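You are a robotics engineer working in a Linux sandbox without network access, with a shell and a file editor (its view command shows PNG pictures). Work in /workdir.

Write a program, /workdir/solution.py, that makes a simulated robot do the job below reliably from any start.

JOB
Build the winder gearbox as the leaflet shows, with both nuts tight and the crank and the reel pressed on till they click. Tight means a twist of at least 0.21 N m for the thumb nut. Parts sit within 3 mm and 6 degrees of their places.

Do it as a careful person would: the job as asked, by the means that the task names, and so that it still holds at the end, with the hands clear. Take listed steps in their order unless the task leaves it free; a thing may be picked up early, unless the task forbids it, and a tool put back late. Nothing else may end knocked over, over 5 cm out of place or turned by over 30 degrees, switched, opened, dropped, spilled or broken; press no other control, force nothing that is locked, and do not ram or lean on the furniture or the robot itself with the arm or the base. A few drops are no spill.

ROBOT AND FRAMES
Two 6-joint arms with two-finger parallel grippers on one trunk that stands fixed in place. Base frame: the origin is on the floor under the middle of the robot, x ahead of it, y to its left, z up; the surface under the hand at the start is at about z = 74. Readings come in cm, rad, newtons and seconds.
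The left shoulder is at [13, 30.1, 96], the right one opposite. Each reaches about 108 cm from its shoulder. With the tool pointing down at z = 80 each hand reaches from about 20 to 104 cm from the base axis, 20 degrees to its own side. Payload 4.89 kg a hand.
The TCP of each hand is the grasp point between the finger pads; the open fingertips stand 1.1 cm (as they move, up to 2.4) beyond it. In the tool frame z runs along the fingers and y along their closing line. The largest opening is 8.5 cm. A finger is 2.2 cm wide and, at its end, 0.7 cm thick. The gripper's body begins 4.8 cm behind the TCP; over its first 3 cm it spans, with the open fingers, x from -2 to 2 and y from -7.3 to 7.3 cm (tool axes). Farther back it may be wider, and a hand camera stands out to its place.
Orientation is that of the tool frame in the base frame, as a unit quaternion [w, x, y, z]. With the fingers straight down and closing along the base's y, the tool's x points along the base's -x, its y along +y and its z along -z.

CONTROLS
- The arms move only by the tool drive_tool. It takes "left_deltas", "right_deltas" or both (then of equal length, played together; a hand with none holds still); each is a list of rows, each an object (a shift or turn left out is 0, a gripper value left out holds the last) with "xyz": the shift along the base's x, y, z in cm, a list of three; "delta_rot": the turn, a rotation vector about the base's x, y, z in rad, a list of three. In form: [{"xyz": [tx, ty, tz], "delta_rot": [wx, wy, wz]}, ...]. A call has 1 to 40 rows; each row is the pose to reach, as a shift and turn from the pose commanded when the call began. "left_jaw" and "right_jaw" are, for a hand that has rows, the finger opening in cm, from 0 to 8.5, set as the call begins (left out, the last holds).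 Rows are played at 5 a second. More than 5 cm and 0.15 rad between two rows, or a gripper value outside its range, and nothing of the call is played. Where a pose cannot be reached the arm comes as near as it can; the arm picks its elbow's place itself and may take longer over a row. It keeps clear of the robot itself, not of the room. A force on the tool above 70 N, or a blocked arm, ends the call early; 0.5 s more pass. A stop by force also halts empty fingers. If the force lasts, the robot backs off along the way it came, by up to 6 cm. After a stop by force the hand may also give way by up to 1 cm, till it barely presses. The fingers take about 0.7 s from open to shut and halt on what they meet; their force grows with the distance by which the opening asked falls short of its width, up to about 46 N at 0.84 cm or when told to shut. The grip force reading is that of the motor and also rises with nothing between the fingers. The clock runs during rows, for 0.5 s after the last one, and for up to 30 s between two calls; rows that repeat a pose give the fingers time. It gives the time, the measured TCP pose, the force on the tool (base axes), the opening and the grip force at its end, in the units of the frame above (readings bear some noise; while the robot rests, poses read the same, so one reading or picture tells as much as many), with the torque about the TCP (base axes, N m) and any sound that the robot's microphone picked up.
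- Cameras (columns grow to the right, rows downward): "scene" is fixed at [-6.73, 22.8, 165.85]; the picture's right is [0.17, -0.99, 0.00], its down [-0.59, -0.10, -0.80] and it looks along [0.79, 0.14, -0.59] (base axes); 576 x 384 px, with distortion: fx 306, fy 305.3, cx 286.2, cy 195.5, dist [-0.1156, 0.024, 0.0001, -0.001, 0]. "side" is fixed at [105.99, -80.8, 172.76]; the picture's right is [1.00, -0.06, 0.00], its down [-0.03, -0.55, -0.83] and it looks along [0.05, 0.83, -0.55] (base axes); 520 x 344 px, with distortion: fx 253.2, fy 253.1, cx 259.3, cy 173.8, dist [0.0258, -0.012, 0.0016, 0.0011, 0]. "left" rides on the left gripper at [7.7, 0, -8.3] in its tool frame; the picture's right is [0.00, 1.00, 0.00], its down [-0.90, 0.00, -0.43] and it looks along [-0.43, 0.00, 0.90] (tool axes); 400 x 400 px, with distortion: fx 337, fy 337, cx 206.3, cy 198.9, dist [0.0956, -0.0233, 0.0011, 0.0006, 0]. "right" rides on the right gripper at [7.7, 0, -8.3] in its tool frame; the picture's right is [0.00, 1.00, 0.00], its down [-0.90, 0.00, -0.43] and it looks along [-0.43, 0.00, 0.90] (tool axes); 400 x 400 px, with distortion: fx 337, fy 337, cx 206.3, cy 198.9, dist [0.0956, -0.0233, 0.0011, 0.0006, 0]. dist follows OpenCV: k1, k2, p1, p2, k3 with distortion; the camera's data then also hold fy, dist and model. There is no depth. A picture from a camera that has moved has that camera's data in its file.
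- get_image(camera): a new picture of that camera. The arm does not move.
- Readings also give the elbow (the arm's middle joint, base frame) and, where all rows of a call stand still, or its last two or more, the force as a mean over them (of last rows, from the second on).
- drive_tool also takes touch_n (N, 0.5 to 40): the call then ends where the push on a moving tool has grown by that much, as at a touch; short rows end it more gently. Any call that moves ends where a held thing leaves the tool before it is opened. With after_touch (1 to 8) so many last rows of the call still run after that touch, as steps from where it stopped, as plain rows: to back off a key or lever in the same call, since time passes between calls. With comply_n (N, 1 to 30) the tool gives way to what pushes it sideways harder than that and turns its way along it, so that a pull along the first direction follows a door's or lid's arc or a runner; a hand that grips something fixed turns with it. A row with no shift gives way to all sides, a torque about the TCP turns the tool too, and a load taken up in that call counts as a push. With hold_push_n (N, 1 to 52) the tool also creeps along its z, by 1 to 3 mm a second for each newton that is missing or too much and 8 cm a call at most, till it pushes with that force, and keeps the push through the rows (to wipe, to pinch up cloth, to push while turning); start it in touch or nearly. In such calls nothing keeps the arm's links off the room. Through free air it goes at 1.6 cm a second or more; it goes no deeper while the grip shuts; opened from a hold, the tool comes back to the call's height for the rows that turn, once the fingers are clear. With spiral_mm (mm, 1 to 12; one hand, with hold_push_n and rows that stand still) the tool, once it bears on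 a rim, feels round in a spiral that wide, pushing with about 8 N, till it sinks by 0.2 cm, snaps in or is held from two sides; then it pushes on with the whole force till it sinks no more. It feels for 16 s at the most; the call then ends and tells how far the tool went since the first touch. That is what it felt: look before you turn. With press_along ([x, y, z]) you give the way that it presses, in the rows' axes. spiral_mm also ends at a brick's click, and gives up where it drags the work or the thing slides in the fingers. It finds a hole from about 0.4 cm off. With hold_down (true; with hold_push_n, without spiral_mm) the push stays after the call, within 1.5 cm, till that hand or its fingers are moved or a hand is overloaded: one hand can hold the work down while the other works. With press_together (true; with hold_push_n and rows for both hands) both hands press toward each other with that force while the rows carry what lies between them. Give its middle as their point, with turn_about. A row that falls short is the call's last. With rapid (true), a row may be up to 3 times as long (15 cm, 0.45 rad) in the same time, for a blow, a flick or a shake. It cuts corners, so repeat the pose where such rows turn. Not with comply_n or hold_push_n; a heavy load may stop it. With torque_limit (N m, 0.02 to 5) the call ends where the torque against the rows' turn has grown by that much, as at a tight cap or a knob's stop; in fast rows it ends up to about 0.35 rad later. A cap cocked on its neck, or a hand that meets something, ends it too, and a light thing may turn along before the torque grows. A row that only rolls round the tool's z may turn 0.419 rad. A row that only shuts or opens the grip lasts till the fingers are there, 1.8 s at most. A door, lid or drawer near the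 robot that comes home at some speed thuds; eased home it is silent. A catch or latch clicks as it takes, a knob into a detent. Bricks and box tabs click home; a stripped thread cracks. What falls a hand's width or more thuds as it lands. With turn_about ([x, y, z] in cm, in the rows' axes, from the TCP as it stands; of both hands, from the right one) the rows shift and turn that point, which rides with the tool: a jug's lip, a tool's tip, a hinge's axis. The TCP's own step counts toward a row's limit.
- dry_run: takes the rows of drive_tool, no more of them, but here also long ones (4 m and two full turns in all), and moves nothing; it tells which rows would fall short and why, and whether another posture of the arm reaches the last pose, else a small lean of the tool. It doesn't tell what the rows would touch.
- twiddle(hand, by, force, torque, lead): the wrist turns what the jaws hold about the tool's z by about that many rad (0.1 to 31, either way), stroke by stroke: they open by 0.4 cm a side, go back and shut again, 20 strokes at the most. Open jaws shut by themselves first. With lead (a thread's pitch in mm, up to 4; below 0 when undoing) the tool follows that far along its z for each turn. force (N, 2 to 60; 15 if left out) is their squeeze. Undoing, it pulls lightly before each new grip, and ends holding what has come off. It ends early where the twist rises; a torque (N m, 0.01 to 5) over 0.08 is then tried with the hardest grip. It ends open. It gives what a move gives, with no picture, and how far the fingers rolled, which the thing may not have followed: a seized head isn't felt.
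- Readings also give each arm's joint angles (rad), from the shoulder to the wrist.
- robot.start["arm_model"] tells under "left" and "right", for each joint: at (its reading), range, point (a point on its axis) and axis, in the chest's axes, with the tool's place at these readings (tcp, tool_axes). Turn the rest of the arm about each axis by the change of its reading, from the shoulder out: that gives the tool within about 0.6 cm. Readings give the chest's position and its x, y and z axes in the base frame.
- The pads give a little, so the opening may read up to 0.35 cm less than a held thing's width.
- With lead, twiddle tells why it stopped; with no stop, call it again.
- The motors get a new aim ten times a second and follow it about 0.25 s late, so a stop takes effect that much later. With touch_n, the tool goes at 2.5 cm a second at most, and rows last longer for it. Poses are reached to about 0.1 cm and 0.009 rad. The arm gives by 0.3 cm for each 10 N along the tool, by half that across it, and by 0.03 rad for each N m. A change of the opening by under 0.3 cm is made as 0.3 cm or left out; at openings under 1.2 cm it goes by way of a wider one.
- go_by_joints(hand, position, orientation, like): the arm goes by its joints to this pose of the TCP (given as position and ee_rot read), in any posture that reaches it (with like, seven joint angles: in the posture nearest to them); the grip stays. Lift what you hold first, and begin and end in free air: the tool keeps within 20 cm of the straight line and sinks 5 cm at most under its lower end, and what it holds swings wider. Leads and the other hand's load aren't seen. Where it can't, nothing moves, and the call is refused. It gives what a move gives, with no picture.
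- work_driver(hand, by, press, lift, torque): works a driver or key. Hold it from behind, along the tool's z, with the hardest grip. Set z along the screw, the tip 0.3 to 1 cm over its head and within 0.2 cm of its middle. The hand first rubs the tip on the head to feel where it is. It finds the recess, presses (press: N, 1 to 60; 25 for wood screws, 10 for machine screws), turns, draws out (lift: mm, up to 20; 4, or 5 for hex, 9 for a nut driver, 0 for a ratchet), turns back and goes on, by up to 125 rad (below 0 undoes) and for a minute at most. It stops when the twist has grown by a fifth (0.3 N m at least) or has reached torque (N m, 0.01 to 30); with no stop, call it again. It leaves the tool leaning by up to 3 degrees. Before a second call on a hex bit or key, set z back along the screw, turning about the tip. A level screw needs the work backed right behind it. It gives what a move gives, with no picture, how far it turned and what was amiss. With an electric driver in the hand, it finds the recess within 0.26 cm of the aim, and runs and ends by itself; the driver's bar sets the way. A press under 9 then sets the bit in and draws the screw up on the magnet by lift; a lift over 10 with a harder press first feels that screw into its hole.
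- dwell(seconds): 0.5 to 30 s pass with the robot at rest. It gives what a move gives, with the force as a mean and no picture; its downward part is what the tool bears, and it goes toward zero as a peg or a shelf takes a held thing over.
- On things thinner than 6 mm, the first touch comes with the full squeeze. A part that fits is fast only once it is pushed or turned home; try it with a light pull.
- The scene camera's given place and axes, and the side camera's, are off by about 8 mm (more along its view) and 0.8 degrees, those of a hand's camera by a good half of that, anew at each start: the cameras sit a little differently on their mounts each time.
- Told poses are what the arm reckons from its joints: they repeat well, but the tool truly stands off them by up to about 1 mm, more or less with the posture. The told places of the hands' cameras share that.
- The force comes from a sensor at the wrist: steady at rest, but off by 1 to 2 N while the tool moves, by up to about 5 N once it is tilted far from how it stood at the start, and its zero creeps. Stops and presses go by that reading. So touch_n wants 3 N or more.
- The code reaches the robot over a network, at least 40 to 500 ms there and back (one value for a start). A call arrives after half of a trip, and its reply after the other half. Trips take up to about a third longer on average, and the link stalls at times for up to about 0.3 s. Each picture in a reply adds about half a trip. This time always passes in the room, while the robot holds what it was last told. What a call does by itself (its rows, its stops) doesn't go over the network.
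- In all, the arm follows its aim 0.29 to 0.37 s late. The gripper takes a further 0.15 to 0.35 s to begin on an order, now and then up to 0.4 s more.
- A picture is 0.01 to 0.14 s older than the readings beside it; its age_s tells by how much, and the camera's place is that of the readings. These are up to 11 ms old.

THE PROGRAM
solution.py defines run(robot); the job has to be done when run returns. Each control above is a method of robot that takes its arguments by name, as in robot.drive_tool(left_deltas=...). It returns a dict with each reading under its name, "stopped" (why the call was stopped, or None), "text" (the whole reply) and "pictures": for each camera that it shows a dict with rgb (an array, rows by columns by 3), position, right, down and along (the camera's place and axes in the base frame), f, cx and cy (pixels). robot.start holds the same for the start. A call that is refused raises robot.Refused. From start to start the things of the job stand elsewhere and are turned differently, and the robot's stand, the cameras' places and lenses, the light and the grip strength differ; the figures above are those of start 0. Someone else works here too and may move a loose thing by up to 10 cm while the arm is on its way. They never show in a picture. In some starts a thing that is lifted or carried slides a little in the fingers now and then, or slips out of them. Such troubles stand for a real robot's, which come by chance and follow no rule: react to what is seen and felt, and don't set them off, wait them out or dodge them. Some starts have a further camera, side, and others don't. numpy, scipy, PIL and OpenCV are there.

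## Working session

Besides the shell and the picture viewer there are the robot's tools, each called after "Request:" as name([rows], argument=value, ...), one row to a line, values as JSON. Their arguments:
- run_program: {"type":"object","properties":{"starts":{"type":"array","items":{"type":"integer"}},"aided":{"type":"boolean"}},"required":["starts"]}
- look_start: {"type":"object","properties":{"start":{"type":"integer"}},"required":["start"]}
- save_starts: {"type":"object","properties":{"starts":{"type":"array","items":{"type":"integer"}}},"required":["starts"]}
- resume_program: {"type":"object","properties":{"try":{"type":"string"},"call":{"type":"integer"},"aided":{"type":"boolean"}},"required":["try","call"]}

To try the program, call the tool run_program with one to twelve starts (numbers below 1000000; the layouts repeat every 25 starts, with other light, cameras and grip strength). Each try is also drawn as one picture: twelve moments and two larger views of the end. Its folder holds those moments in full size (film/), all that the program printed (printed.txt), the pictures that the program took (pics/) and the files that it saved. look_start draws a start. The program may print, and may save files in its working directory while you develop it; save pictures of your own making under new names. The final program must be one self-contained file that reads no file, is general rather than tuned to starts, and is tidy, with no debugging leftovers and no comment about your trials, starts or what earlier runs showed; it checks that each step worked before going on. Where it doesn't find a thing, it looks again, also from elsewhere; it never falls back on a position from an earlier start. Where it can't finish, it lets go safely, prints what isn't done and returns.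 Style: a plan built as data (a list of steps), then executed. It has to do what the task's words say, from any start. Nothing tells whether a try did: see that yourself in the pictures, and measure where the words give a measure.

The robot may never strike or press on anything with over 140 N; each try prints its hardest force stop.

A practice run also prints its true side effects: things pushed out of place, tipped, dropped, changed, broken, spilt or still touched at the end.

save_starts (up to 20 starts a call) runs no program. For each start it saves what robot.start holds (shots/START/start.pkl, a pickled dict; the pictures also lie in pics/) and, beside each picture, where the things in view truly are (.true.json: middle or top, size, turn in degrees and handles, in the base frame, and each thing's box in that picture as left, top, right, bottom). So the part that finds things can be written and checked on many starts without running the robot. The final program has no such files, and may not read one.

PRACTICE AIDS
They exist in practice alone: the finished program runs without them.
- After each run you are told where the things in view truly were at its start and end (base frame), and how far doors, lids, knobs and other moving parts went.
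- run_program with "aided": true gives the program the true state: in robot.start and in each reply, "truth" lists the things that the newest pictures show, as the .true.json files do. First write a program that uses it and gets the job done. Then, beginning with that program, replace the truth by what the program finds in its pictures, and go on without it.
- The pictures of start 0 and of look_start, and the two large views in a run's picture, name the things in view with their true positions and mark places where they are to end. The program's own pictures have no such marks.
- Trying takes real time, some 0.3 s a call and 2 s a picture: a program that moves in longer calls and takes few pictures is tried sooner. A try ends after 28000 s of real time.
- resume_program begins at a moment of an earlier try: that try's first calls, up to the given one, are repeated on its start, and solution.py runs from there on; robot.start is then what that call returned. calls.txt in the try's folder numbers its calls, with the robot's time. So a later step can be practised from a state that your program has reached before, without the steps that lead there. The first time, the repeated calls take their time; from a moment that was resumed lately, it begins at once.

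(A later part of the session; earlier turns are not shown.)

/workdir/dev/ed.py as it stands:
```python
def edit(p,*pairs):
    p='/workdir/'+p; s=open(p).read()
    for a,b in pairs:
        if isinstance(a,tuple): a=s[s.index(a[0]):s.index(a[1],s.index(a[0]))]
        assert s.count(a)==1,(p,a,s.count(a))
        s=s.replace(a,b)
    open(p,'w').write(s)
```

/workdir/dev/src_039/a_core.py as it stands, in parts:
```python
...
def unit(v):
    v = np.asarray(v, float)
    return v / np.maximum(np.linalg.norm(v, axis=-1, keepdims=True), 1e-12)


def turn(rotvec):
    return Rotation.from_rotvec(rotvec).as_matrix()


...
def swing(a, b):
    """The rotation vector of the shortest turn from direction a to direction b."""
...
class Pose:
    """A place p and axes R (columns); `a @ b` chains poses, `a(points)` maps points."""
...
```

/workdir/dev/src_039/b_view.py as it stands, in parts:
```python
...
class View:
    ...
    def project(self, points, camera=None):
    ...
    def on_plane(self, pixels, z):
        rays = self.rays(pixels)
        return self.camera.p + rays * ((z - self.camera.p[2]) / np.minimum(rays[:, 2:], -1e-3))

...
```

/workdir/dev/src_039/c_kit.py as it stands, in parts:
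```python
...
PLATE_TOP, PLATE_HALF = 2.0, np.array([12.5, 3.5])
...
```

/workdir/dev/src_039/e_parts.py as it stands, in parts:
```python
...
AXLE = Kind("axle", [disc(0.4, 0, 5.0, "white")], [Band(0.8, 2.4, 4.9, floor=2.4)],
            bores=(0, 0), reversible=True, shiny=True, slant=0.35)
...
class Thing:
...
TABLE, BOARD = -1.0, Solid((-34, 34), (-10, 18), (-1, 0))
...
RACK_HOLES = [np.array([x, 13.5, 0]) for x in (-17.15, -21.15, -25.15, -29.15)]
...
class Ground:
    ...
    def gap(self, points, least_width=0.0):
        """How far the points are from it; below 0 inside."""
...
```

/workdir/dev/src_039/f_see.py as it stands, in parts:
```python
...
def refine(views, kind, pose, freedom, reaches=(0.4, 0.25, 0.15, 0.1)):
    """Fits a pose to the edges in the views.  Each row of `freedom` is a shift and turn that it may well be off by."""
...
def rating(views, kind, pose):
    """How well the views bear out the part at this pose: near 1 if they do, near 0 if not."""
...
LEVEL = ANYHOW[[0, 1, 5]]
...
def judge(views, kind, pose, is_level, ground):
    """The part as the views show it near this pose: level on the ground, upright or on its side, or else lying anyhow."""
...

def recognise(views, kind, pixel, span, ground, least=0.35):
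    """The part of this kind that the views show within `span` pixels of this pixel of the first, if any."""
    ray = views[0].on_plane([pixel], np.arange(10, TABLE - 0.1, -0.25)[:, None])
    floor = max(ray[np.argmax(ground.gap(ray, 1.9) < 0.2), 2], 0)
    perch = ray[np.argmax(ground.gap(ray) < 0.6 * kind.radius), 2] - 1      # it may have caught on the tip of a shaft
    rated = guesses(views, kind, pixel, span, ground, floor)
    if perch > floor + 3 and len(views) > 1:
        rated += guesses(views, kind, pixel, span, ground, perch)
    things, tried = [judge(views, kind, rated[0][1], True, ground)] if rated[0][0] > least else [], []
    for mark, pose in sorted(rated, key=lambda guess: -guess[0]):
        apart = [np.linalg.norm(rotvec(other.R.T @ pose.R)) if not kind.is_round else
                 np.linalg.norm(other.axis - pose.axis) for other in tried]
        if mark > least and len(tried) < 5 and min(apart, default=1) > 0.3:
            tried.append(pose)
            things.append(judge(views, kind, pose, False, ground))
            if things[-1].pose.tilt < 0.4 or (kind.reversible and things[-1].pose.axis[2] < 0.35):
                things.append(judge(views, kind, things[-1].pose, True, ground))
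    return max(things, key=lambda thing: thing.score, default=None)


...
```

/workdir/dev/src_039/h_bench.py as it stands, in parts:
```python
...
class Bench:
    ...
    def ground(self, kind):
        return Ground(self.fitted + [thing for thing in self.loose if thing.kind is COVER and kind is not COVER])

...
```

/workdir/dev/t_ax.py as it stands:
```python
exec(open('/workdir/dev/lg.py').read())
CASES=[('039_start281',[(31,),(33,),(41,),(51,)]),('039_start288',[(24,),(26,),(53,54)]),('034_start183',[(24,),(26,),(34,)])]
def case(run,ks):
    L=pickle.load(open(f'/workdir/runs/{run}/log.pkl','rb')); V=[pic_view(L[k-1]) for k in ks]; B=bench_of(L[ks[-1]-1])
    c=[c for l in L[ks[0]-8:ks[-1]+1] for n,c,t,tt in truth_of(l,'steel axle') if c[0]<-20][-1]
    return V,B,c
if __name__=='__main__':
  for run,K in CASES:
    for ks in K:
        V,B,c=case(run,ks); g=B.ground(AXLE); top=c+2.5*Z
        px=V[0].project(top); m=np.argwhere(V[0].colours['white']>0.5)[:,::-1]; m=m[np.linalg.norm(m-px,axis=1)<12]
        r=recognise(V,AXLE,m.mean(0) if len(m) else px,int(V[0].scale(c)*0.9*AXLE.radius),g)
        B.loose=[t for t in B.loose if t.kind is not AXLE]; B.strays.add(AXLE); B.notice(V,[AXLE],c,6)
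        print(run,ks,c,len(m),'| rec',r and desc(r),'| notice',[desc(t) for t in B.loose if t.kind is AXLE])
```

```bash
cd /workdir; python3 - <<'E'
exec(open('dev/ed.py').read())
edit('src/f_see.py',
('''def recognise(views, kind, pixel, span, ground, least=0.35):
''','''def standing_axles(views, pixel, ground):
    """An axle with its top at this pixel of the first view: standing on something, or leaning in a hole of the rack."""
    tops = views[0].on_plane([pixel], AXLE.height + np.array([0, TABLE, 1.2, 1.8, PLATE_TOP])[:, None])
    poses = [Pose(foot) for foot in tops - AXLE.height * Z if abs(ground.gap(foot + AXLE.skin).min()) < 0.15]
    poses += [Pose(hole, turn(swing(Z, unit(tops[0] - hole)))) for hole in RACK_HOLES
              if 0.4 < np.linalg.norm((tops[0] - hole)[:2]) < 1.1]
    poses = [refine(views, AXLE, pose, LEVEL) for pose in poses]
    return [Thing(AXLE, pose, rating(views, AXLE, pose) + 0.02) for pose in poses]


def recognise(views, kind, pixel, span, ground, least=0.35):
'''),
('''    things, tried = [judge(views, kind, rated[0][1], True, ground)] if rated[0][0] > least else [], []
''','''    things, tried = [judge(views, kind, rated[0][1], True, ground)] if rated[0][0] > least else [], []
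    if things and kind is AXLE:
        things += standing_axles(views, views[0].project(rated[0][1](AXLE.height * Z)), ground)
'''))
E
python3 dev/t_ax.py; cat dev/lg.py | head -60
```

```text
039_start281 (31,) [-29.07  13.69   2.49] 54 | rec axle [-28.97  13.65   2.48] T6 s0.71 | notice ['axle [-28.97  13.65   2.48] T6 s0.71']
039_start281 (33,) [-29.07  13.69   2.49] 52 | rec axle [-28.94  13.64   2.49] T6 s0.78 | notice ['axle [-28.94  13.64   2.49] T5 s0.78']
039_start281 (41,) [-29.07  13.69   2.49] 52 | rec axle [-28.31  13.04   3.7 ] T0 s0.71 | notice ['axle [-28.31  13.04   3.7 ] T0 s0.71']
039_start281 (51,) [-29.07  13.69   2.49] 38 | rec axle [-28.98  13.62   2.48] T7 s0.51 | notice []
039_start288 (24,) [-26.93  12.48   3.66] 5 | rec None | notice []
039_start288 (26,) [-26.93  12.48   3.66] 48 | rec axle [-27.2   13.01   2.5 ] T0 s0.65 | notice ['axle [-27.2  13.    2.5] T0 s0.64']
039_start288 (53, 54) [-26.93  12.48   3.66] 105 | rec axle [-26.76  12.38   3.7 ] T0 s0.58 | notice ['axle [-26.76  12.38   3.7 ] T0 s0.58']
034_start183 (24,) [-28.31  12.92   3.72] 24 | rec axle [-29.15  13.5    2.5 ] T0 s0.60 | notice ['axle [-29.15  13.5    2.5 ] T0 s0.60']
034_start183 (26,) [-28.31  12.92   3.72] 50 | rec axle [-28.23  12.83   3.7 ] T0 s0.72 | notice ['axle [-28.23  12.83   3.7 ] T0 s0.73']
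034_start183 (34,) [-28.31  12.92   3.72] 47 | rec axle [-28.75  13.71   2.5 ] T0 s0.73 | notice ['axle [-28.25  12.82   3.7 ] T0 s0.71']
import sys,glob,pickle,time;sys.path.insert(0,'/workdir/dev')
exec(open('/workdir/dev/off.py').read())
exec(open('/workdir/dev/xp.py').read())
np.set_printoptions(precision=2,suppress=True,linewidth=170)
def pic_view(l,colours=True):
    pic=dict(l['pic']); pic['rgb']=cv2.imdecode(pic['rgb'],1); b=l['b']
    v=View(pic,l['jaw'],dec(b['frame']) if b else Pose(),dec(b['mount']) if b else MOUNT,dec(b['tm']) if b and 'tm' in b else MOUNT)
    if b and b['hue'] is not None and colours: add_colours(v,b['hue'])
    return v
def bench_of(l): return dec(l['b']['bench'])
def grip_of(l): return dec(l['b']['grip'])
def truth_of(l,name=None):
    f=dec(l['b']['frame']); return [(t['name'],f.local(t['centre']),t.get('tilt'),t) for t in l['truth'] if name in(None,t['name'])]
class R0:
    def __init__(s,st): s.start=pickle.load(open(f'/workdir/shots/{st%25}/start.pkl','rb'))
def builder_of(run,i):
    s=pickle.load(open(f'/workdir/runs/{run}/state_{i}.pkl','rb')); b=Builder.__new__(Builder); b.__dict__.update({k:dec(v) for k,v in s['b'].items()}); b.arm.reply=R0(int(run.split('start')[1])).start; return b
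LOUD=True
```

```bash
cd /workdir; cat dev/bx.sh; bash dev/bx.sh /workdir/runs/039_start281/state_3.pkl@31 "[3,4,5,6,7]"; ls runs | tail -20; cat runs/039_start281/trace.txt | tail -30 | cut -c1-200
```

```text
#!/bin/bash
# build a development version: bx.sh [state.pkl[@picture]] [steps]
cd /workdir; cat src/[a-y]_*.py dev/xp.py > solution.py
echo "RESUME='$1'; STEPS=${2:-None}" >> solution.py; python3 -c "
exec(open('solution.py').read())
if '@' in RESUME: builtins.print('call',pickle.load(open(os.path.dirname(RESUME)+'/log.pkl','rb'))[int(RESUME.split('@')[1])-1]['n'])
elif RESUME: builtins.print('call',pickle.load(open(RESUME,'rb'))['n'])"
call 130
034_start194
034_start196
034_start197
034_start199
035_start178
036_start194
037_start199
038_start174
039_start277
039_start278
039_start279
039_start280
039_start281
039_start282
039_start283
039_start284
039_start285
039_start286
039_start287
039_start288
[166 t395 p49]   inspect axle [-41.02  13.1   -0.6 ] T90 s0.57 -> None truth-est [11.95  0.59  3.09] T8
[182 t425 p57]   survey cpu 48 cover [ 0.  12.   1.5] T0 s1.00; thumb nut [26.11  7.24  0.75] T0 s0.98; pillar [21.87 -8.68  1.55] T0 s0.93; short spacer [36.39 -9.36 -0.5 ] T0 s0.91; short spacer [ 2
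[186 t464 p59]   inspect axle [-41.92  13.18  -0.6 ] T90 s0.57 -> None 
[202 t494 p67]   survey cpu 39 cover [ 0.  12.   1.5] T0 s1.00; pillar [21.83 -8.7   1.55] T0 s0.96; pillar [11.91  6.2   1.55] T0 s0.95; thumb nut [26.03  7.23  0.75] T0 s0.94; reel [21.72 20.65  0.6
[202 t494 p67] Traceback (most recent call last):
  File "solution.py", line 2173, in run
    spy.step=i; save(spy,b,i); spy.say('STEP',i,PLAN[i]); b.persist(PLAN[i],getattr(b,PLAN[i].action),PLAN[i])
                                                          ~~~~~~~~~^^^^^^^^^^^^^^^^^^^^^^^^^^^^^^^^^^^^^^^^^^^
  File "solution.py", line 2002, in persist
    return action(*arguments)
  File "solution.py", line 1911, in fit
    self.fetch(step)
    ~~~~~~~~~~^^^^^^
  File "solution.py", line 1811, in fetch
    self.pick(step)
    ~~~~~~~~~^^^^^^
  File "solution.py", line 2113, in pick
    super().pick(step); g=s.grip; tip=g.tool.p+finger_tip(g.width)*g.tool.R[:,2]
    ~~~~~~~~~~~~^^^^^^
  File "solution.py", line 1702, in pick
    seen, views = self.find(step.kind)
                  ~~~~~~~~~^^^^^^^^^^^
  File "solution.py", line 1668, in find
    raise Failure(f"no {kind.name} is to be seen")
<run_path>.Failure: no axle is to be seen

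[203 t525 p67] PRINT FAILED at 3 n find
    raise Failure(f"no {kind.name} is to be seen")
<run_path>.Failure: no axle is to be seen
```

Request:
resume_program(try="039_start281", call=130, aided=true)

```text
start 281: the program ran to its end; ended at 409 s after 58 calls; force stops 0; side effects: none; picture: runs/040_start281/film.png
truly, at the start (base frame, cm): steel axle middle [97.0, 34.8, 77.5], turned -135.0 degrees; steel axle middle [94.2, 32.0, 77.5], turned -135.0 degrees; crank gear middle [91.6, 40.4, 77.5], turned -58.0 degrees; short spacer middle [40.1, 10.3, 74.5], turned -109.0 degrees; long spacer middle [64.6, 34.9, 76.0], turned 136.0 degrees; double gear middle [68.9, 37.9, 76.0], turned -148.0 degrees; double gear middle [88.2, 49.6, 76.0], turned -58.0 degrees; reel gear middle [81.7, 55.2, 76.1], turned -152.0 degrees; short spacer middle [46.5, 19.3, 74.5], turned -86.0 degrees; metal pillar middle [50.9, 20.1, 76.5], turned -148.0 degrees; metal pillar middle [68.4, 16.5, 76.5], turned 39.0 degrees; acrylic cover middle [81.0, 20.9, 76.5], turned -135.0 degrees; thumb nut middle [54.9, 22.8, 75.7], turned -177.0 degrees; thumb nut middle [59.3, 5.8, 75.7], turned -148.0 degrees; crank middle [55.1, 0.0, 75.9], turned 93.0 degrees; take-up reel middle [71.8, -0.6, 75.6], turned -62.0 degrees
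truly, at the end (base frame, cm): steel axle middle [76.5, 33.3, 78.3], turned -90.0 degrees; steel axle middle [73.8, 30.7, 78.3], turned -90.0 degrees; steel axle middle [71.1, 28.0, 78.3], turned -170.0 degrees; crank gear middle [95.6, 48.9, 77.5], turned -68.0 degrees; double gear middle [68.9, 37.9, 76.0], turned -148.0 degrees; double gear middle [88.2, 49.5, 76.0], turned -58.0 degrees; reel gear middle [81.7, 55.2, 76.1], turned -152.0 degrees; metal pillar middle [50.9, 20.1, 76.5], turned -148.0 degrees; metal pillar middle [68.5, 16.5, 76.5], turned 39.0 degrees; acrylic cover middle [81.0, 20.8, 76.5], turned -135.0 degrees; thumb nut middle [54.9, 22.8, 75.7], turned -177.0 degrees; thumb nut middle [59.2, 5.8, 75.7], turned -148.0 degrees; crank middle [55.0, -0.1, 75.9], turned 92.0 degrees; take-up reel middle [71.8, -0.7, 75.6], turned -62.0 degrees; gearbox base middle [72.5, 29.3, 78.6], turned -135.0 degrees; gearbox kit board middle [75.3, 26.5, 75.1], turned -135.0 degrees
all done 408
```

```bash
cd /workdir; cut -c1-220 runs/040_start281/trace.txt | tail -40; bash dev/bx.sh /workdir/runs/039_start288/state_3.pkl@24 "[3,4,5,6,7]"
```

```text
[132 t272 p1] STEP 3 fit the axle at x = -5.7 cm
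[148 t298 p9]   survey cpu 35 cover [ 0.  12.   1.5] T0 s1.00; thumb nut [26.08  7.24  0.75] T0 s1.00; pillar [11.89  6.2   1.55] T0 s0.95; pillar [21.85 -8.69  1.55] T0 s0.95; short spacer [36.38 -9.37 -0.5 ] T0 s0.92; 
[152 t337 p11]   inspect axle [-32.65  17.83   0.8 ] T54 s0.69 -> None truth-est [ 3.58 -4.13  1.68] T8
[154 t341 p12]   look_round axle [-32.65  17.83   0.8 ] T54 s0.69 -> axle [-28.74  13.79   2.5 ] T0 s0.82 truth-est [-0.33 -0.1  -0.01] T8; axle [-41.19  12.83  -0.6 ] T90 s0.54 truth-est [12.12  0.86  3.09] T8
[158 t349 p14]   inspect axle [-28.74  13.79   2.5 ] T0 s0.82 -> axle [-28.78  13.78   2.5 ] T0 s0.77 truth-est [-0.29 -0.09 -0.01] T8
[164 t359 p15]   picked w0.76 pitch20 rest0 true1 rough0 open1.8 tip[-0.53 -0.07  2.81]
[167 t364 p16]   held truth-est [ 0.   -0.39 -0.03] T2
[169 t368 p16]   down? h-seat 1.25 xy [0.04 0.05] F[-0.4  0.1  1.5] w0.76 | stopped in row 6 (left hand): the force on the tool changed by a
[170 t375 p16]   ! drive_tool the left tool went since the first touch: [0.24, -0.3, -1.21] stopped in row 3 (left hand): it sank and bears again, or is held from two sides
[170 t375 p16]   push 15 4 [-5.63  0.49  0.81] the left tool went since the first touch: [0.24, -0.3, -1.21] stopped in row 3 (left hand): it sank and bears again, or is held from two sides | after [ 0.5 -0.2  2.1] [-5.0
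[170 t375 p16]   down? h-seat 0.01 xy [0.07 0.49] F[ 0.5 -0.2  2.1] w0.76 | the left tool went since the first touch: [0.24, -0.3, -1.21] st
[174 t379 p17]   left truth-est [ 0.05  0.06 -0.01] T0
[174 t379 p17] STEP 4 press down the axle at x = -5.7 cm
[177 t386 p17]   touch -0.01 F[-0.1  0.1  1.6] w0.00 | stopped in row 11 (left hand): the
[178 t387 p17] STEP 5 press down the axle at x = -1.9 cm
[180 t392 p17]   touch 0.0 F[-0.5 -0.5  1.3] w0.00 | stopped in row 11 (left hand): the
[181 t394 p17] STEP 6 press down the axle at x = +1.9 cm
[183 t399 p17]   touch -0.02 F[-0.2 -0.5  1.5] w0.00 | stopped in row 11 (left hand): the
[184 t400 p17] STEP 7 press down the axle at x = +5.7 cm
[186 t405 p17]   touch -0.01 F[0.4 0.2 1.7] w0.00 | stopped in row 11 (left hand): the fo
[188 t408 p17] PRINT all done 408
call 91
```

Request:
resume_program(try="039_start288", call=91, aided=true)

```text
start 288: the program ran to its end; ended at 362 s after 76 calls; force stops 0; side effects: none; picture: runs/041_start288/film.png
truly, at the start (base frame, cm): steel axle middle [94.2, 32.0, 77.5], turned -135.0 degrees; crank gear middle [81.2, 49.1, 77.5], turned 9.0 degrees; short spacer middle [70.0, 38.3, 75.5], turned 28.0 degrees; long spacer middle [51.2, 23.9, 75.0], turned 22.0 degrees; double gear middle [87.5, 41.0, 76.0], turned 89.0 degrees; double gear middle [95.4, 56.7, 75.6], turned 4.0 degrees; reel gear middle [102.6, 49.7, 76.2], turned -115.0 degrees; short spacer middle [57.1, 17.0, 75.5], turned -130.0 degrees; metal pillar middle [43.6, 16.0, 75.5], turned 92.0 degrees; metal pillar middle [55.8, 11.4, 76.5], turned 147.0 degrees; acrylic cover middle [81.0, 20.9, 76.5], turned -135.0 degrees; thumb nut middle [48.8, 14.8, 75.7], turned 72.0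 degrees; thumb nut middle [63.8, 35.8, 75.3], turned 180.0 degrees; crank middle [45.2, 7.7, 75.5], turned -164.0 degrees; take-up reel middle [79.7, 5.9, 75.1], turned -82.0 degrees; address label middle [52.5, -10.8, 81.5], turned -135.0 degrees
truly, at the end (base frame, cm): steel axle middle [76.5, 33.4, 78.3], turned -90.0 degrees; steel axle middle [73.8, 30.7, 78.3], turned -90.0 degrees; steel axle middle [71.1, 28.0, 78.3], turned -90.0 degrees; crank gear middle [81.2, 49.1, 77.5], turned 9.0 degrees; short spacer middle [70.0, 38.3, 75.5], turned 28.0 degrees; double gear middle [87.5, 41.0, 76.0], turned 89.0 degrees; double gear middle [95.4, 56.7, 75.6], turned 4.0 degrees; reel gear middle [102.6, 49.7, 76.2], turned -115.0 degrees; metal pillar middle [43.6, 16.0, 75.5], turned 92.0 degrees; metal pillar middle [55.8, 11.4, 76.5], turned 147.0 degrees; acrylic cover middle [81.0, 20.9, 76.5], turned -135.0 degrees; thumb nut middle [48.8, 14.9, 75.7], turned 72.0 degrees; thumb nut middle [63.8, 35.8, 75.2], turned 180.0 degrees; crank middle [45.2, 7.8, 75.5], turned -163.0 degrees; take-up reel middle [79.7, 5.9, 75.1], turned -82.0 degrees; gearbox base middle [72.4, 29.4, 78.6], turned -135.0 degrees
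all done 362
```

```bash
cd /workdir; cut -c1-200 runs/041_start288/trace.txt | head -30; echo; grep -n -i "board\|STEP\|PRINT\|INJECT\|drop" runs/039_start286/trace.txt | cut -c1-170 | sed -n 1,70p
```

```text
[93 t172 p1] STEP 3 fit the axle at x = -5.7 cm
[109 t195 p9]   survey cpu 44 cover [ 0.  12.   1.5] T0 s1.00; pillar [24.5   0.98  1.55] T0 s0.93; pillar [ 29.88 -10.89   0.55] T0 s0.92; thumb nut [27.09 -6.49  0.71] T9 s0.89; short spacer [19.61 
[113 t233 p11]   inspect axle [-34.33   6.31   1.5 ] T0 s0.54 -> None truth-est [7.4  6.17 2.16] T0
[117 t240 p13]   inspect axle [-31.81  17.65   0.8 ] T53 s0.54 -> None truth-est [ 4.88 -5.17  2.86] T0
[133 t265 p21]   survey cpu 46 cover [ 0.  12.   1.5] T0 s1.00; pillar [ 29.91 -10.86   0.55] T0 s0.93; thumb nut [27.05 -6.38  0.75] T0 s0.91; pillar [24.5   1.01  1.55] T0 s0.91; crank [34.59 -3.91 
[137 t303 p23]   inspect axle [-28.16  12.36   2.5 ] T0 s0.61 -> axle [-26.77  12.39   3.7 ] T0 s0.63 truth-est [-0.16  0.09 -0.04] T0
[143 t314 p24]   picked w0.76 pitch10 rest0 true1 rough0 open1.8 tip[-0.09  0.16  2.68]
[146 t318 p25]   held truth-est [-0.15  0.07 -0.03] T0
[148 t321 p25]   down? h-seat 1.03 xy [ 0.05 -0.01] F[ 0.4 -1.3  1.3] w0.76 | stopped in row 7 (left hand): the force on the tool changed by a
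[149 t330 p25]   ! drive_tool the left tool went since the first touch: [-0.32, -0.01, -0.03] stopped in row 3 (left hand): it sank and bears again, or is held from two sides
[149 t330 p25]   push 15 4 [-5.52 -0.1   0.81] the left tool went since the first touch: [-0.32, -0.01, -0.03] stopped in row 3 (left hand): it sank and bears again, or is held from two sides | after 
[149 t330 p25]   down? h-seat 0.01 xy [ 0.18 -0.1 ] F[ 0.3 -0.7  2.6] w0.76 | the left tool went since the first touch: [-0.32, -0.01, -0.03] 
[153 t334 p26]   left truth-est [-0.05  0.04 -0.04] T0
[153 t334 p26] STEP 4 press down the axle at x = -5.7 cm
[156 t340 p26]   touch -0.2 F[ 0.1 -1.3  1.3] w0.00 | stopped in row 11 (left hand): the
[157 t341 p26] STEP 5 press down the axle at x = -1.9 cm
[159 t346 p26]   touch -0.2 F[-0.3 -1.   0.3] w0.00 | stopped in row 11 (left hand): the
[160 t347 p26] STEP 6 press down the axle at x = +1.9 cm
[162 t352 p26]   touch -0.21 F[ 0.2 -1.3  0.9] w0.00 | stopped in row 11 (left hand): the
[163 t354 p26] STEP 7 press down the axle at x = +5.7 cm
[165 t358 p26]   touch -0.2 F[-0.6 -0.4  1. ] w0.00 | stopped in row 11 (left hand): the
[167 t362 p26] PRINT all done 362

2:[28 t46 p13] STEP 0 fit the axle at x = +5.7 cm
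10:[44 t108 p16] STEP 1 fit the axle at x = +1.9 cm
12:[54 t122 p17] INJECT drop at [-9.62  6.68  4.48] axle
13:[56 t125 p17] PRINT fit the axle at x = +1.9 cm: a move was cut short (injected: the held thing left the tool)
24:[93 t219 p29] STEP 2 fit the axle at x = -1.9 cm
26:[103 t236 p30] INJECT drop at [-1.95  0.03  3.8 ] axle
27:[105 t239 p30] PRINT fit the axle at x = -1.9 cm: a move was cut short (injected: the held thing left the tool)
43:[169 t393 p50] STEP 3 fit the axle at x = -5.7 cm
49:[218 t532 p71] INJECT drop at [-11.68   5.61   4.49] axle
50:[220 t535 p71] PRINT fit the axle at x = -5.7 cm: a move was cut short (injected: the held thing left the tool)
70:[332 t796 p110] STEP 4 press down the axle at x = -5.7 cm
72:[335 t834 p110] STEP 5 press down the axle at x = -1.9 cm
74:[338 t840 p110] STEP 6 press down the axle at x = +1.9 cm
76:[341 t846 p110] STEP 7 press down the axle at x = +5.7 cm
78:[344 t852 p110] STEP 8 fit the crank gear at x = -5.7 cm
81:[358 t876 p113] INJECT drop at [-28.02   4.99   2.54] crank gear
82:[360 t878 p113] PRINT fit the crank gear at x = -5.7 cm: a move was cut short (injected: the held thing left the tool)
98:[389 t971 p118] PRINT fit the crank gear at x = -5.7 cm: the crank gear does not go down onto its seat
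111:[422 t1054 p124] PRINT fit the crank gear at x = -5.7 cm: the crank gear does not go down onto its seat
128:[464 t1174 p130] PRINT fit the crank gear at x = -5.7 cm: the crank gear does not go down onto its seat
143:[499 t1267 p137] STEP 9 fit the short spacer at x = +1.9 cm
155:[523 t1335 p142] STEP 10 fit the long spacer at x = +5.7 cm
157:[530 t1345 p145] PRINT fit the long spacer at x = +5.7 cm: the long spacer is no longer where it was
169:[555 t1393 p151] STEP 11 fit the double gear at x = -1.9 cm
172:[567 t1411 p154] INJECT drop at [-17.09   0.72   9.44] double gear
173:[569 t1414 p154] PRINT fit the double gear at x = -1.9 cm: a move was cut short (injected: the held thing left the tool)
185:[595 t1467 p160] STEP 12 fit the double gear at x = +1.9 cm
188:[609 t1488 p163] INJECT drop at [ 1.91 -0.05  9.49] double gear
189:[611 t1491 p163] PRINT fit the double gear at x = +1.9 cm: a move was cut short (injected: the held thing left the tool)
211:[662 t1609 p174] STEP 13 fit the short spacer at x = -1.9 cm
215:[675 t1630 p177] INJECT drop at [-1.94  0.03  7.63] short spacer
216:[677 t1633 p177] PRINT fit the short spacer at x = -1.9 cm: a move was cut short (injected: the held thing left the tool)
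233:    spy.step=i; save(spy,b,i); spy.say('STEP',i,PLAN[i]); b.persist(PLAN[i],getattr(b,PLAN[i].action),PLAN[i])
238:    self.fetch(step)
241:    self.pick(step)
244:    super().pick(step); g=s.grip; tip=g.tool.p+finger_tip(g.width)*g.tool.R[:,2]
247:    seen, views = self.find(step.kind)
253:[773 t1923 p223] PRINT FAILED at 13    raise Failure(f"no {kind.name} is to be seen")
```

```bash
cd /workdir; sed -n 26,145p runs/039_start286/trace.txt | cut -c1-230
```

```text
[103 t236 p30] INJECT drop at [-1.95  0.03  3.8 ] axle
[105 t239 p30] PRINT fit the axle at x = -1.9 cm: a move was cut short (injected: the held thing left the tool)
[105 t239 p30]   RECOVER [-1.49  0.03  8.88] F[-0.3 -1.   0.3] w0.00 | 
[110 t247 p31]   look_round axle [-1.95  0.03  6.3 ] T0 s1.00 -> axle [ 0.06 -0.48  2.4 ] T90 s0.89 truth-est [-0.01 -0.14 -0.08] T90; axle [-17.65  11.28   2.5 ] T0 s0.48 truth-est [ 0.11 -0.19 -0.08] T0
[126 t274 p39]   survey cpu 60 cover [ 0.  12.   1.5] T0 s1.00; thumb nut [21.32  8.12  0.75] T0 s0.97; thumb nut [27.93 -1.91  0.75] T0 s0.97; pillar [27.22 -8.99  1.55] T0 s0.95; pillar [31.51  6.02  1.55] T0 s0.94; short spacer
[130 t311 p41]   inspect axle [ 2.64 -0.73  4.5 ] T0 s0.82 -> None truth-est [-0.68  0.61 -1.28] T0
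[132 t314 p42]   look_round axle [ 2.64 -0.73  4.5 ] T0 s0.82 -> axle [-0.02 -0.48  2.41] T84 s0.88 truth-est [ 0.07 -0.13 -0.09] T90
[136 t323 p44]   inspect axle [-0.02 -0.48  2.41] T84 s0.88 -> axle [ 0.02 -0.43  2.4 ] T90 s0.77 truth-est [ 0.03 -0.18 -0.08] T90
[142 t337 p45]   picked w0.75 pitch70 rest0 true0 rough0 open1.9 tip[-0.05 -0.02  3.57]
[153 t367 p47]   inspect axle [-26.06  -1.     2.45] T0 s1.00 -> axle [-26.03  -1.04   2.5 ] T0 s0.72 truth-est [-0.02 -0.02 -0.08] T180
[159 t376 p48]   picked w0.82 pitch0 rest0 true1 rough0 open1.8 tip[0.01 0.04 2.68]
[162 t381 p49]   held truth-est [-0.05 -0.06 -0.04] T179
[164 t384 p49]   down? h-seat 1.07 xy [ 0.07 -0.04] F[ 0.9 -0.5  0.1] w0.82 | stopped in row 7 (left hand): the force on the tool changed by a
[165 t389 p49]   ! drive_tool the left tool went since the first touch: [-0.07, -0.03, -1.04] stopped in row 3 (left hand): it sank and bears again, or is held from two sides
[165 t389 p49]   push 15 4 [-1.74 -0.11  0.78] the left tool went since the first touch: [-0.07, -0.03, -1.04] stopped in row 3 (left hand): it sank and bears again, or is held from two sides | after [-0.1 -0.4  1.5] [-1.71 -0.04 
[165 t389 p49]   down? h-seat -0.02 xy [ 0.16 -0.11] F[-0.1 -0.4  1.5] w0.82 | the left tool went since the first touch: [-0.07, -0.03, -1.04] 
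[169 t393 p50]   left truth-est [ 0.04 -0.12 -0.08] T180
[169 t393 p50] STEP 3 fit the axle at x = -5.7 cm
[186 t418 p58]   survey cpu 56 cover [ 0.  12.   1.5] T0 s1.00; thumb nut [21.34  8.09  0.75] T0 s0.97; thumb nut [27.93 -1.93  0.75] T0 s0.97; pillar [27.23 -9.01  1.55] T0 s0.96; pillar [31.52  5.99  1.55] T0 s0.95; short spacer
[190 t456 p60]   inspect axle [-17.64  11.35   2.5 ] T0 s0.52 -> None truth-est [ 0.04 -0.19 -0.08] T0
[206 t481 p68]   survey cpu 59 cover [ 0.  12.   1.5] T0 s1.00; thumb nut [21.3   8.09  0.75] T0 s0.98; pillar [31.49  5.98  1.55] T0 s0.95; pillar [27.21 -9.    1.55] T0 s0.95; thumb nut [27.92 -1.92  0.75] T0 s0.94; short spacer
[210 t518 p70]   inspect axle [-17.64  11.27   2.5 ] T0 s0.54 -> axle [-17.55  11.22   2.5 ] T0 s0.63 truth-est [-0.06 -0.06 -0.08] T0
[216 t530 p71]   picked w0.82 pitch0 rest0 true1 rough0 open1.8 tip[-0.03  0.02  2.68]
[218 t532 p71] INJECT drop at [-11.68   5.61   4.49] axle
[220 t535 p71] PRINT fit the axle at x = -5.7 cm: a move was cut short (injected: the held thing left the tool)
[220 t535 p71]   RECOVER [-11.71   5.62   9.62] F[-0.3 -0.1  0.2] w0.00 | 
[225 t542 p72]   look_round axle [-11.67   5.62   7.  ] T0 s1.00 -> axle [-42.15  13.4   -0.6 ] T90 s0.55 truth-est [27.38 -0.69  0.92] T90; axle [-14.77   9.45   2.5 ] T0 s0.54 truth-est [-0.    3.26 -2.18] T90
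[241 t568 p80]   survey cpu 57 cover [ 0.  12.   1.5] T0 s1.00; thumb nut [21.34  8.09  0.75] T0 s0.97; thumb nut [27.93 -1.93  0.75] T0 s0.96; pillar [27.22 -9.    1.55] T0 s0.96; pillar [31.51  5.99  1.55] T0 s0.95; short spacer
[257 t623 p88]   survey cpu 48 cover [ 0.  12.   1.5] T0 s1.00; thumb nut [27.91 -1.95  0.75] T0 s0.97; thumb nut [21.31  8.07  0.75] T0 s0.96; pillar [27.21 -9.02  1.55] T0 s0.96; pillar [31.5   5.98  1.55] T0 s0.94; short spacer
[261 t660 p90]   inspect axle [-12.92   9.56   2.5 ] T0 s0.57 -> None truth-est [-1.85  3.15 -2.18] T90
[265 t668 p92]   inspect axle [-14.89  12.87   0.4 ] T90 s0.67 -> axle [-14.83  12.91   0.4 ] T90 s0.70 truth-est [ 0.06 -0.2  -0.08] T90
[271 t683 p93]   picked w0.75 pitch90 rest90 true0 rough1 open3.8 tip[0.39 0.78 1.99]
[281 t699 p95]   inspect axle [-25.96   5.02   0.38] T90 s1.00 -> axle [-26.13   4.75   0.4 ] T90 s0.71 truth-est [ 0.17 -0.08 -0.08] T90
[287 t711 p96]   picked w0.75 pitch70 rest0 true0 rough0 open1.9 tip[-0.05  0.03  3.57]
[297 t734 p98]   inspect axle [-26.04  -2.99   2.  ] T0 s1.00 -> axle [-26.    -3.01   2.5 ] T0 s0.74 truth-est [ 0.02  0.04 -0.08] T0
[303 t744 p99]   picked w0.82 pitch0 rest0 true1 rough0 open1.8 tip[-0.03  0.03  2.7 ]
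[306 t748 p100]   held truth-est [-0.01 -0.07 -0.04] T0
[308 t751 p100]   down? h-seat 1.18 xy [0.02 0.  ] F[-0.1 -0.7  0.8] w0.82 | stopped in row 6 (left hand): the force on the tool changed by a
[309 t760 p100]   ! drive_tool the left tool went since the first touch: [0.34, -0.36, -1.22] stopped in row 3 (left hand): it sank and bears again, or is held from two sides
[309 t760 p100]   push 15 4 [-5.7   0.57  0.75] the left tool went since the first touch: [0.34, -0.36, -1.22] stopped in row 3 (left hand): it sank and bears again, or is held from two sides | after [-0.1 -0.8  1.2] [-5.7   0.48 
[309 t760 p100]   down? h-seat -0.05 xy [0.   0.57] F[-0.1 -0.8  1.2] w0.82 | the left tool went since the first touch: [0.34, -0.36, -1.22] s
[316 t769 p102]   look_round axle [-5.7  0.   3.3] T0 s1.00 -> 
[332 t796 p110]   survey cpu 53 cover [ 0.  12.   1.5] T0 s1.00; thumb nut [21.32  8.3   0.75] T0 s0.97; thumb nut [27.81 -1.79  0.75] T0 s0.97; pillar [27.   -8.87  1.55] T0 s0.96; pillar [31.49  6.09  1.55] T0 s0.95; short space
[332 t796 p110]   left 
[332 t796 p110] STEP 4 press down the axle at x = -5.7 cm
[334 t832 p110]   touch -0.02 F[ 0.3 -1.1  2. ] w0.00 | stopped in row 11 (left hand): the
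[335 t834 p110] STEP 5 press down the axle at x = -1.9 cm
[337 t838 p110]   touch -0.01 F[-0.  -0.6  1.3] w0.00 | stopped in row 11 (left hand): the
[338 t840 p110] STEP 6 press down the axle at x = +1.9 cm
[340 t845 p110]   touch -0.03 F[ 0.5 -0.6  1.3] w0.00 | stopped in row 11 (left hand): the
[341 t846 p110] STEP 7 press down the axle at x = +5.7 cm
[343 t851 p110]   touch -0.01 F[ 0.4 -0.3  2.1] w0.00 | stopped in row 11 (left hand): the
[344 t852 p110] STEP 8 fit the crank gear at x = -5.7 cm
[349 t860 p112]   inspect crank gear [-36.32   8.71   1.81] T23 s0.81 -> crank gear [-36.08   8.52   1.97] T22 s0.80 truth-est [ 0.02 -0.08 -0.14] T21
[355 t871 p113]   picked w1.39 pitch40 rest0 true0 rough0 open1.8 tip[0.29 0.12 2.79]
[358 t876 p113] INJECT drop at [-28.02   4.99   2.54] crank gear
[360 t878 p113] PRINT fit the crank gear at x = -5.7 cm: a move was cut short (injected: the held thing left the tool)
[360 t878 p113]   RECOVER [-26.86   4.37   7.48] F[-0.1 -3.6  3.1] w0.00 | 
[365 t886 p114]   look_round crank gear [-27.97   4.98   5.35] T0 s1.00 -> crank gear [-28.09   4.99   2.52] T0 s0.85 truth-est [ 0.08 -0.11 -0.1 ] T0
[369 t894 p116]   inspect crank gear [-28.09   4.99   2.52] T0 s0.85 -> crank gear [-28.07   4.95   2.52] T0 s0.84 truth-est [ 0.06 -0.07 -0.1 ] T0
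[375 t904 p117]   picked w1.33 pitch0 rest0 true1 rough0 open1.9 tip[-0.02  0.03  2.95]
[378 t908 p118]   held truth-est [ 0.01 -0.09  0.02] T0
[378 t908 p118]   slide [0.04 0.62]
[380 t911 p118]   down? h-seat 3.78 xy [-0.04  0.02] F[ 0.4 -1.3  1.4] w1.33 | stopped in row 6 (left hand): the force on the tool changed by a
[382 t930 p118]   push 10 4 [-5.75 -0.01  5.76] the left tool went since the first touch: [0.09, 0.06, 0.0] | after [ 0.5 -0.5  2.5] [-5.77 -0.05 11.15]
[382 t930 p118]   down? h-seat 3.76 xy [-0.05 -0.01] F[ 0.5 -0.5  2.5] w1.33 | 
[383 t931 p118]   down? h-seat 3.77 xy [-0.05  0.05] F[ 0.1 -0.7  1.9] w1.33 | stopped in row 4 (left hand): the force on the tool changed by a
[385 t950 p118]   push 10 6 [-5.91 -0.66  5.78] the left tool went since the first touch: [-0.37, 0.49, 0.01] | after [ 0.6 -0.1  2.9] [-5.94 -0.7  11.17]
[385 t950 p118]   down? h-seat 3.78 xy [-0.21 -0.66] F[ 0.6 -0.1  2.9] w1.33 | 
[386 t951 p118]   down? h-seat 3.77 xy [-0.21 -0.67] F[ 0.4 -0.7  1.2] w1.33 | stopped in row 3 (left hand): the force on the tool changed by a
[389 t971 p118]   push 10 6 [-6.13 -1.42  5.79] the left tool went since the first touch: [-0.42, 0.6, -0.04] | after [ 0.4 -1.  -0.3] [-6.14 -1.45 11.18]
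[389 t971 p118]   down? h-seat 3.79 xy [-0.43 -1.42] F[ 0.4 -1.  -0.3] w1.33 | 
[389 t971 p118] PRINT fit the crank gear at x = -5.7 cm: the crank gear does not go down onto its seat
[389 t971 p118]   RECOVER [-6.14 -1.45 11.18] F[ 0.4 -1.  -0.3] w1.33 | 
[401 t991 p120]   inspect crank gear [-5.7   0.    4.53] T0 s0.60 -> None truth-est [-20.28  -3.11  -2.1 ] T0
[405 t998 p122]   inspect crank gear [-26.01  -3.07   2.5 ] T0 s1.00 -> crank gear [-25.99  -3.07   2.52] T0 s0.84 truth-est [ 0.01 -0.04 -0.1 ] T0
[411 t1007 p123]   picked w1.36 pitch0 rest0 true1 rough0 open1.8 tip[-0.01  0.01  2.93]
[414 t1012 p124]   held truth-est [ 0.09 -0.12 -0.02] T0
[414 t1012 p124]   slide [0.01 0.63]
[416 t1015 p124]   down? h-seat 3.81 xy [-0.01  0.05] F[ 0.6 -0.8  0.9] w1.36 | stopped in row 6 (left hand): the force on the tool changed by a
[418 t1033 p124]   push 10 4 [-5.67 -0.15  5.8 ] the left tool went since the first touch: [-0.05, 0.07, 0.0] | after [ 0.5 -0.5  2.8] [-5.67 -0.11 11.17]
[418 t1033 p124]   down? h-seat 3.80 xy [ 0.03 -0.15] F[ 0.5 -0.5  2.8] w1.36 | 
[419 t1035 p124]   down? h-seat 3.80 xy [ 0.01 -0.12] F[ 0.4 -0.6  2.3] w1.36 | stopped in row 4 (left hand): the force on the tool changed by a
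[422 t1054 p124]   push 10 6 [-4.91 -0.4   5.8 ] the left tool went since the first touch: [-0.43, -0.4, -0.01] | after [ 0.5 -0.2  0.3] [-4.91 -0.36 11.17]
[422 t1054 p124]   down? h-seat 3.80 xy [ 0.79 -0.4 ] F[ 0.5 -0.2  0.3] w1.33 | 
[422 t1054 p124] PRINT fit the crank gear at x = -5.7 cm: the crank gear does not go down onto its seat
[422 t1054 p124]   RECOVER [-4.91 -0.36 11.17] F[ 0.5 -0.2  0.3] w1.33 | 
[432 t1074 p124]   touch -0.06 F[ 0.6 -0.6  1.6] w0.00 | stopped in row 11 (left hand): the
[438 t1082 p126]   inspect crank gear [-5.7   0.    4.53] T0 s0.60 -> None truth-est [-20.35  -3.04  -2.1 ] T0
[442 t1089 p128]   inspect crank gear [-26.09  -3.01   2.53] T0 s1.00 -> crank gear [-26.06  -3.01   2.52] T0 s0.84 truth-est [ 0.02 -0.02 -0.1 ] T0
[448 t1103 p129]   picked w1.36 pitch0 rest0 true1 rough0 open1.8 tip[ 0.02 -0.    2.94]
[451 t1108 p130]   held truth-est [ 0.06 -0.15  0.03] T0
[451 t1108 p130]   slide [0.06 0.64]
[453 t1112 p130]   down? h-seat 3.74 xy [-0.   -0.04] F[ 0.8 -0.7  0.8] w1.36 | stopped in row 7 (left hand): the force on the tool changed by a
[456 t1131 p130]   push 10 4 [-5.67 -0.14  5.83] the left tool went since the first touch: [-0.07, 0.05, -0.01] | after [ 0.6 -0.6  0.2] [-5.66 -0.16 11.22]
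[456 t1131 p130]   down? h-seat 3.83 xy [ 0.03 -0.14] F[ 0.6 -0.6  0.2] w1.36 | 
[457 t1133 p130]   down? h-seat 3.72 xy [ 0.01 -0.12] F[ 1.1 -0.6  1.2] w1.36 | stopped in row 4 (left hand): the force on the tool changed by a
[460 t1152 p130]   push 10 6 [-5.05 -0.31  5.74] the left tool went since the first touch: [-0.46, -0.39, 0.01] | after [-0.2 -0.2  0.8] [-5.04 -0.33 11.13]
[460 t1152 p130]   down? h-seat 3.74 xy [ 0.65 -0.31] F[-0.2 -0.2  0.8] w1.33 | 
[461 t1154 p130]   down? h-seat 3.73 xy [ 0.63 -0.28] F[ 0.4 -0.5  1.9] w1.33 | stopped in row 4 (left hand): the force on the tool changed by a
[464 t1174 p130]   push 10 6 [-4.35 -0.54  5.7 ] the left tool went since the first touch: [-0.51, -0.34, -0.03] | after [ 0.3 -0.4 -0.2] [-4.34 -0.57 11.09]
[464 t1174 p130]   down? h-seat 3.70 xy [ 1.35 -0.54] F[ 0.3 -0.4 -0.2] w1.33 | 
[464 t1174 p130] PRINT fit the crank gear at x = -5.7 cm: the crank gear does not go down onto its seat
[464 t1174 p130]   RECOVER [-4.34 -0.57 11.09] F[ 0.3 -0.4 -0.2] w1.33 | 
[476 t1193 p132]   inspect crank gear [-5.7   0.    4.53] T0 s0.60 -> None truth-est [-20.26   4.95  -2.1 ] T0
[480 t1200 p134]   inspect crank gear [-25.99   5.     2.49] T0 s1.00 -> crank gear [-26.03   5.03   2.52] T0 s0.83 truth-est [ 0.07 -0.08 -0.1 ] T0
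[486 t1213 p135]   picked w1.39 pitch0 rest0 true1 rough0 open1.8 tip[-0.02 -0.03  2.89]
[489 t1221 p136]   held truth-est [ 0.06 -0.08 -0.03] T0
[489 t1221 p136]   slide [0.06 0.63]
[491 t1224 p136]   down? h-seat 3.83 xy [0.01 0.  ] F[ 0.4 -0.7  2. ] w1.39 | stopped in row 6 (left hand): the force on the tool changed by a
[493 t1242 p136]   push 10 4 [-5.81 -0.02  5.84] the left tool went since the first touch: [0.02, 0.07, 0.0] | after [ 0.1 -0.4  2.9] [-5.81 -0.05 11.17]
[493 t1242 p136]   down? h-seat 3.84 xy [-0.11 -0.02] F[ 0.1 -0.4  2.9] w1.39 | 
[494 t1244 p136]   down? h-seat 3.83 xy [-0.13  0.02] F[ 0.2 -0.6  1.4] w1.39 | stopped in row 3 (left hand): the force on the tool changed by a
[495 t1262 p136]   ! drive_tool the left tool went since the first touch: [0.52, -0.35, -3.76] stopped in row 3 (left hand): it sank and bears again, or is held from two sides
[495 t1262 p136]   push 10 6 [-5.97  0.56  2.06] the left tool went since the first touch: [0.52, -0.35, -3.76] stopped in row 3 (left hand): it sank and bears again, or is held from two sides | after [ 0.1 -0.7  1.3] [-5.88  0.61
[495 t1262 p136]   down? h-seat 0.06 xy [-0.27  0.56] F[ 0.1 -0.7  1.3] w1.39 | the left tool went since the first touch: [0.52, -0.35, -3.76] s
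[499 t1267 p137]   left truth-est [ 0.03  0.46 -0.1 ] T0
[499 t1267 p137] STEP 9 fit the short spacer at x = +1.9 cm
[504 t1274 p139]   inspect short spacer [11.51 -6.47  0.5 ] T0 s0.92 -> short spacer [11.53 -6.52  0.5 ] T0 s0.90 truth-est [-0.03 -0.05 -0.08] T0
[510 t1284 p140]   picked w1.39 pitch0 rest0 true1 rough0 open1.8 tip[ 0.   -0.04  0.16]
```

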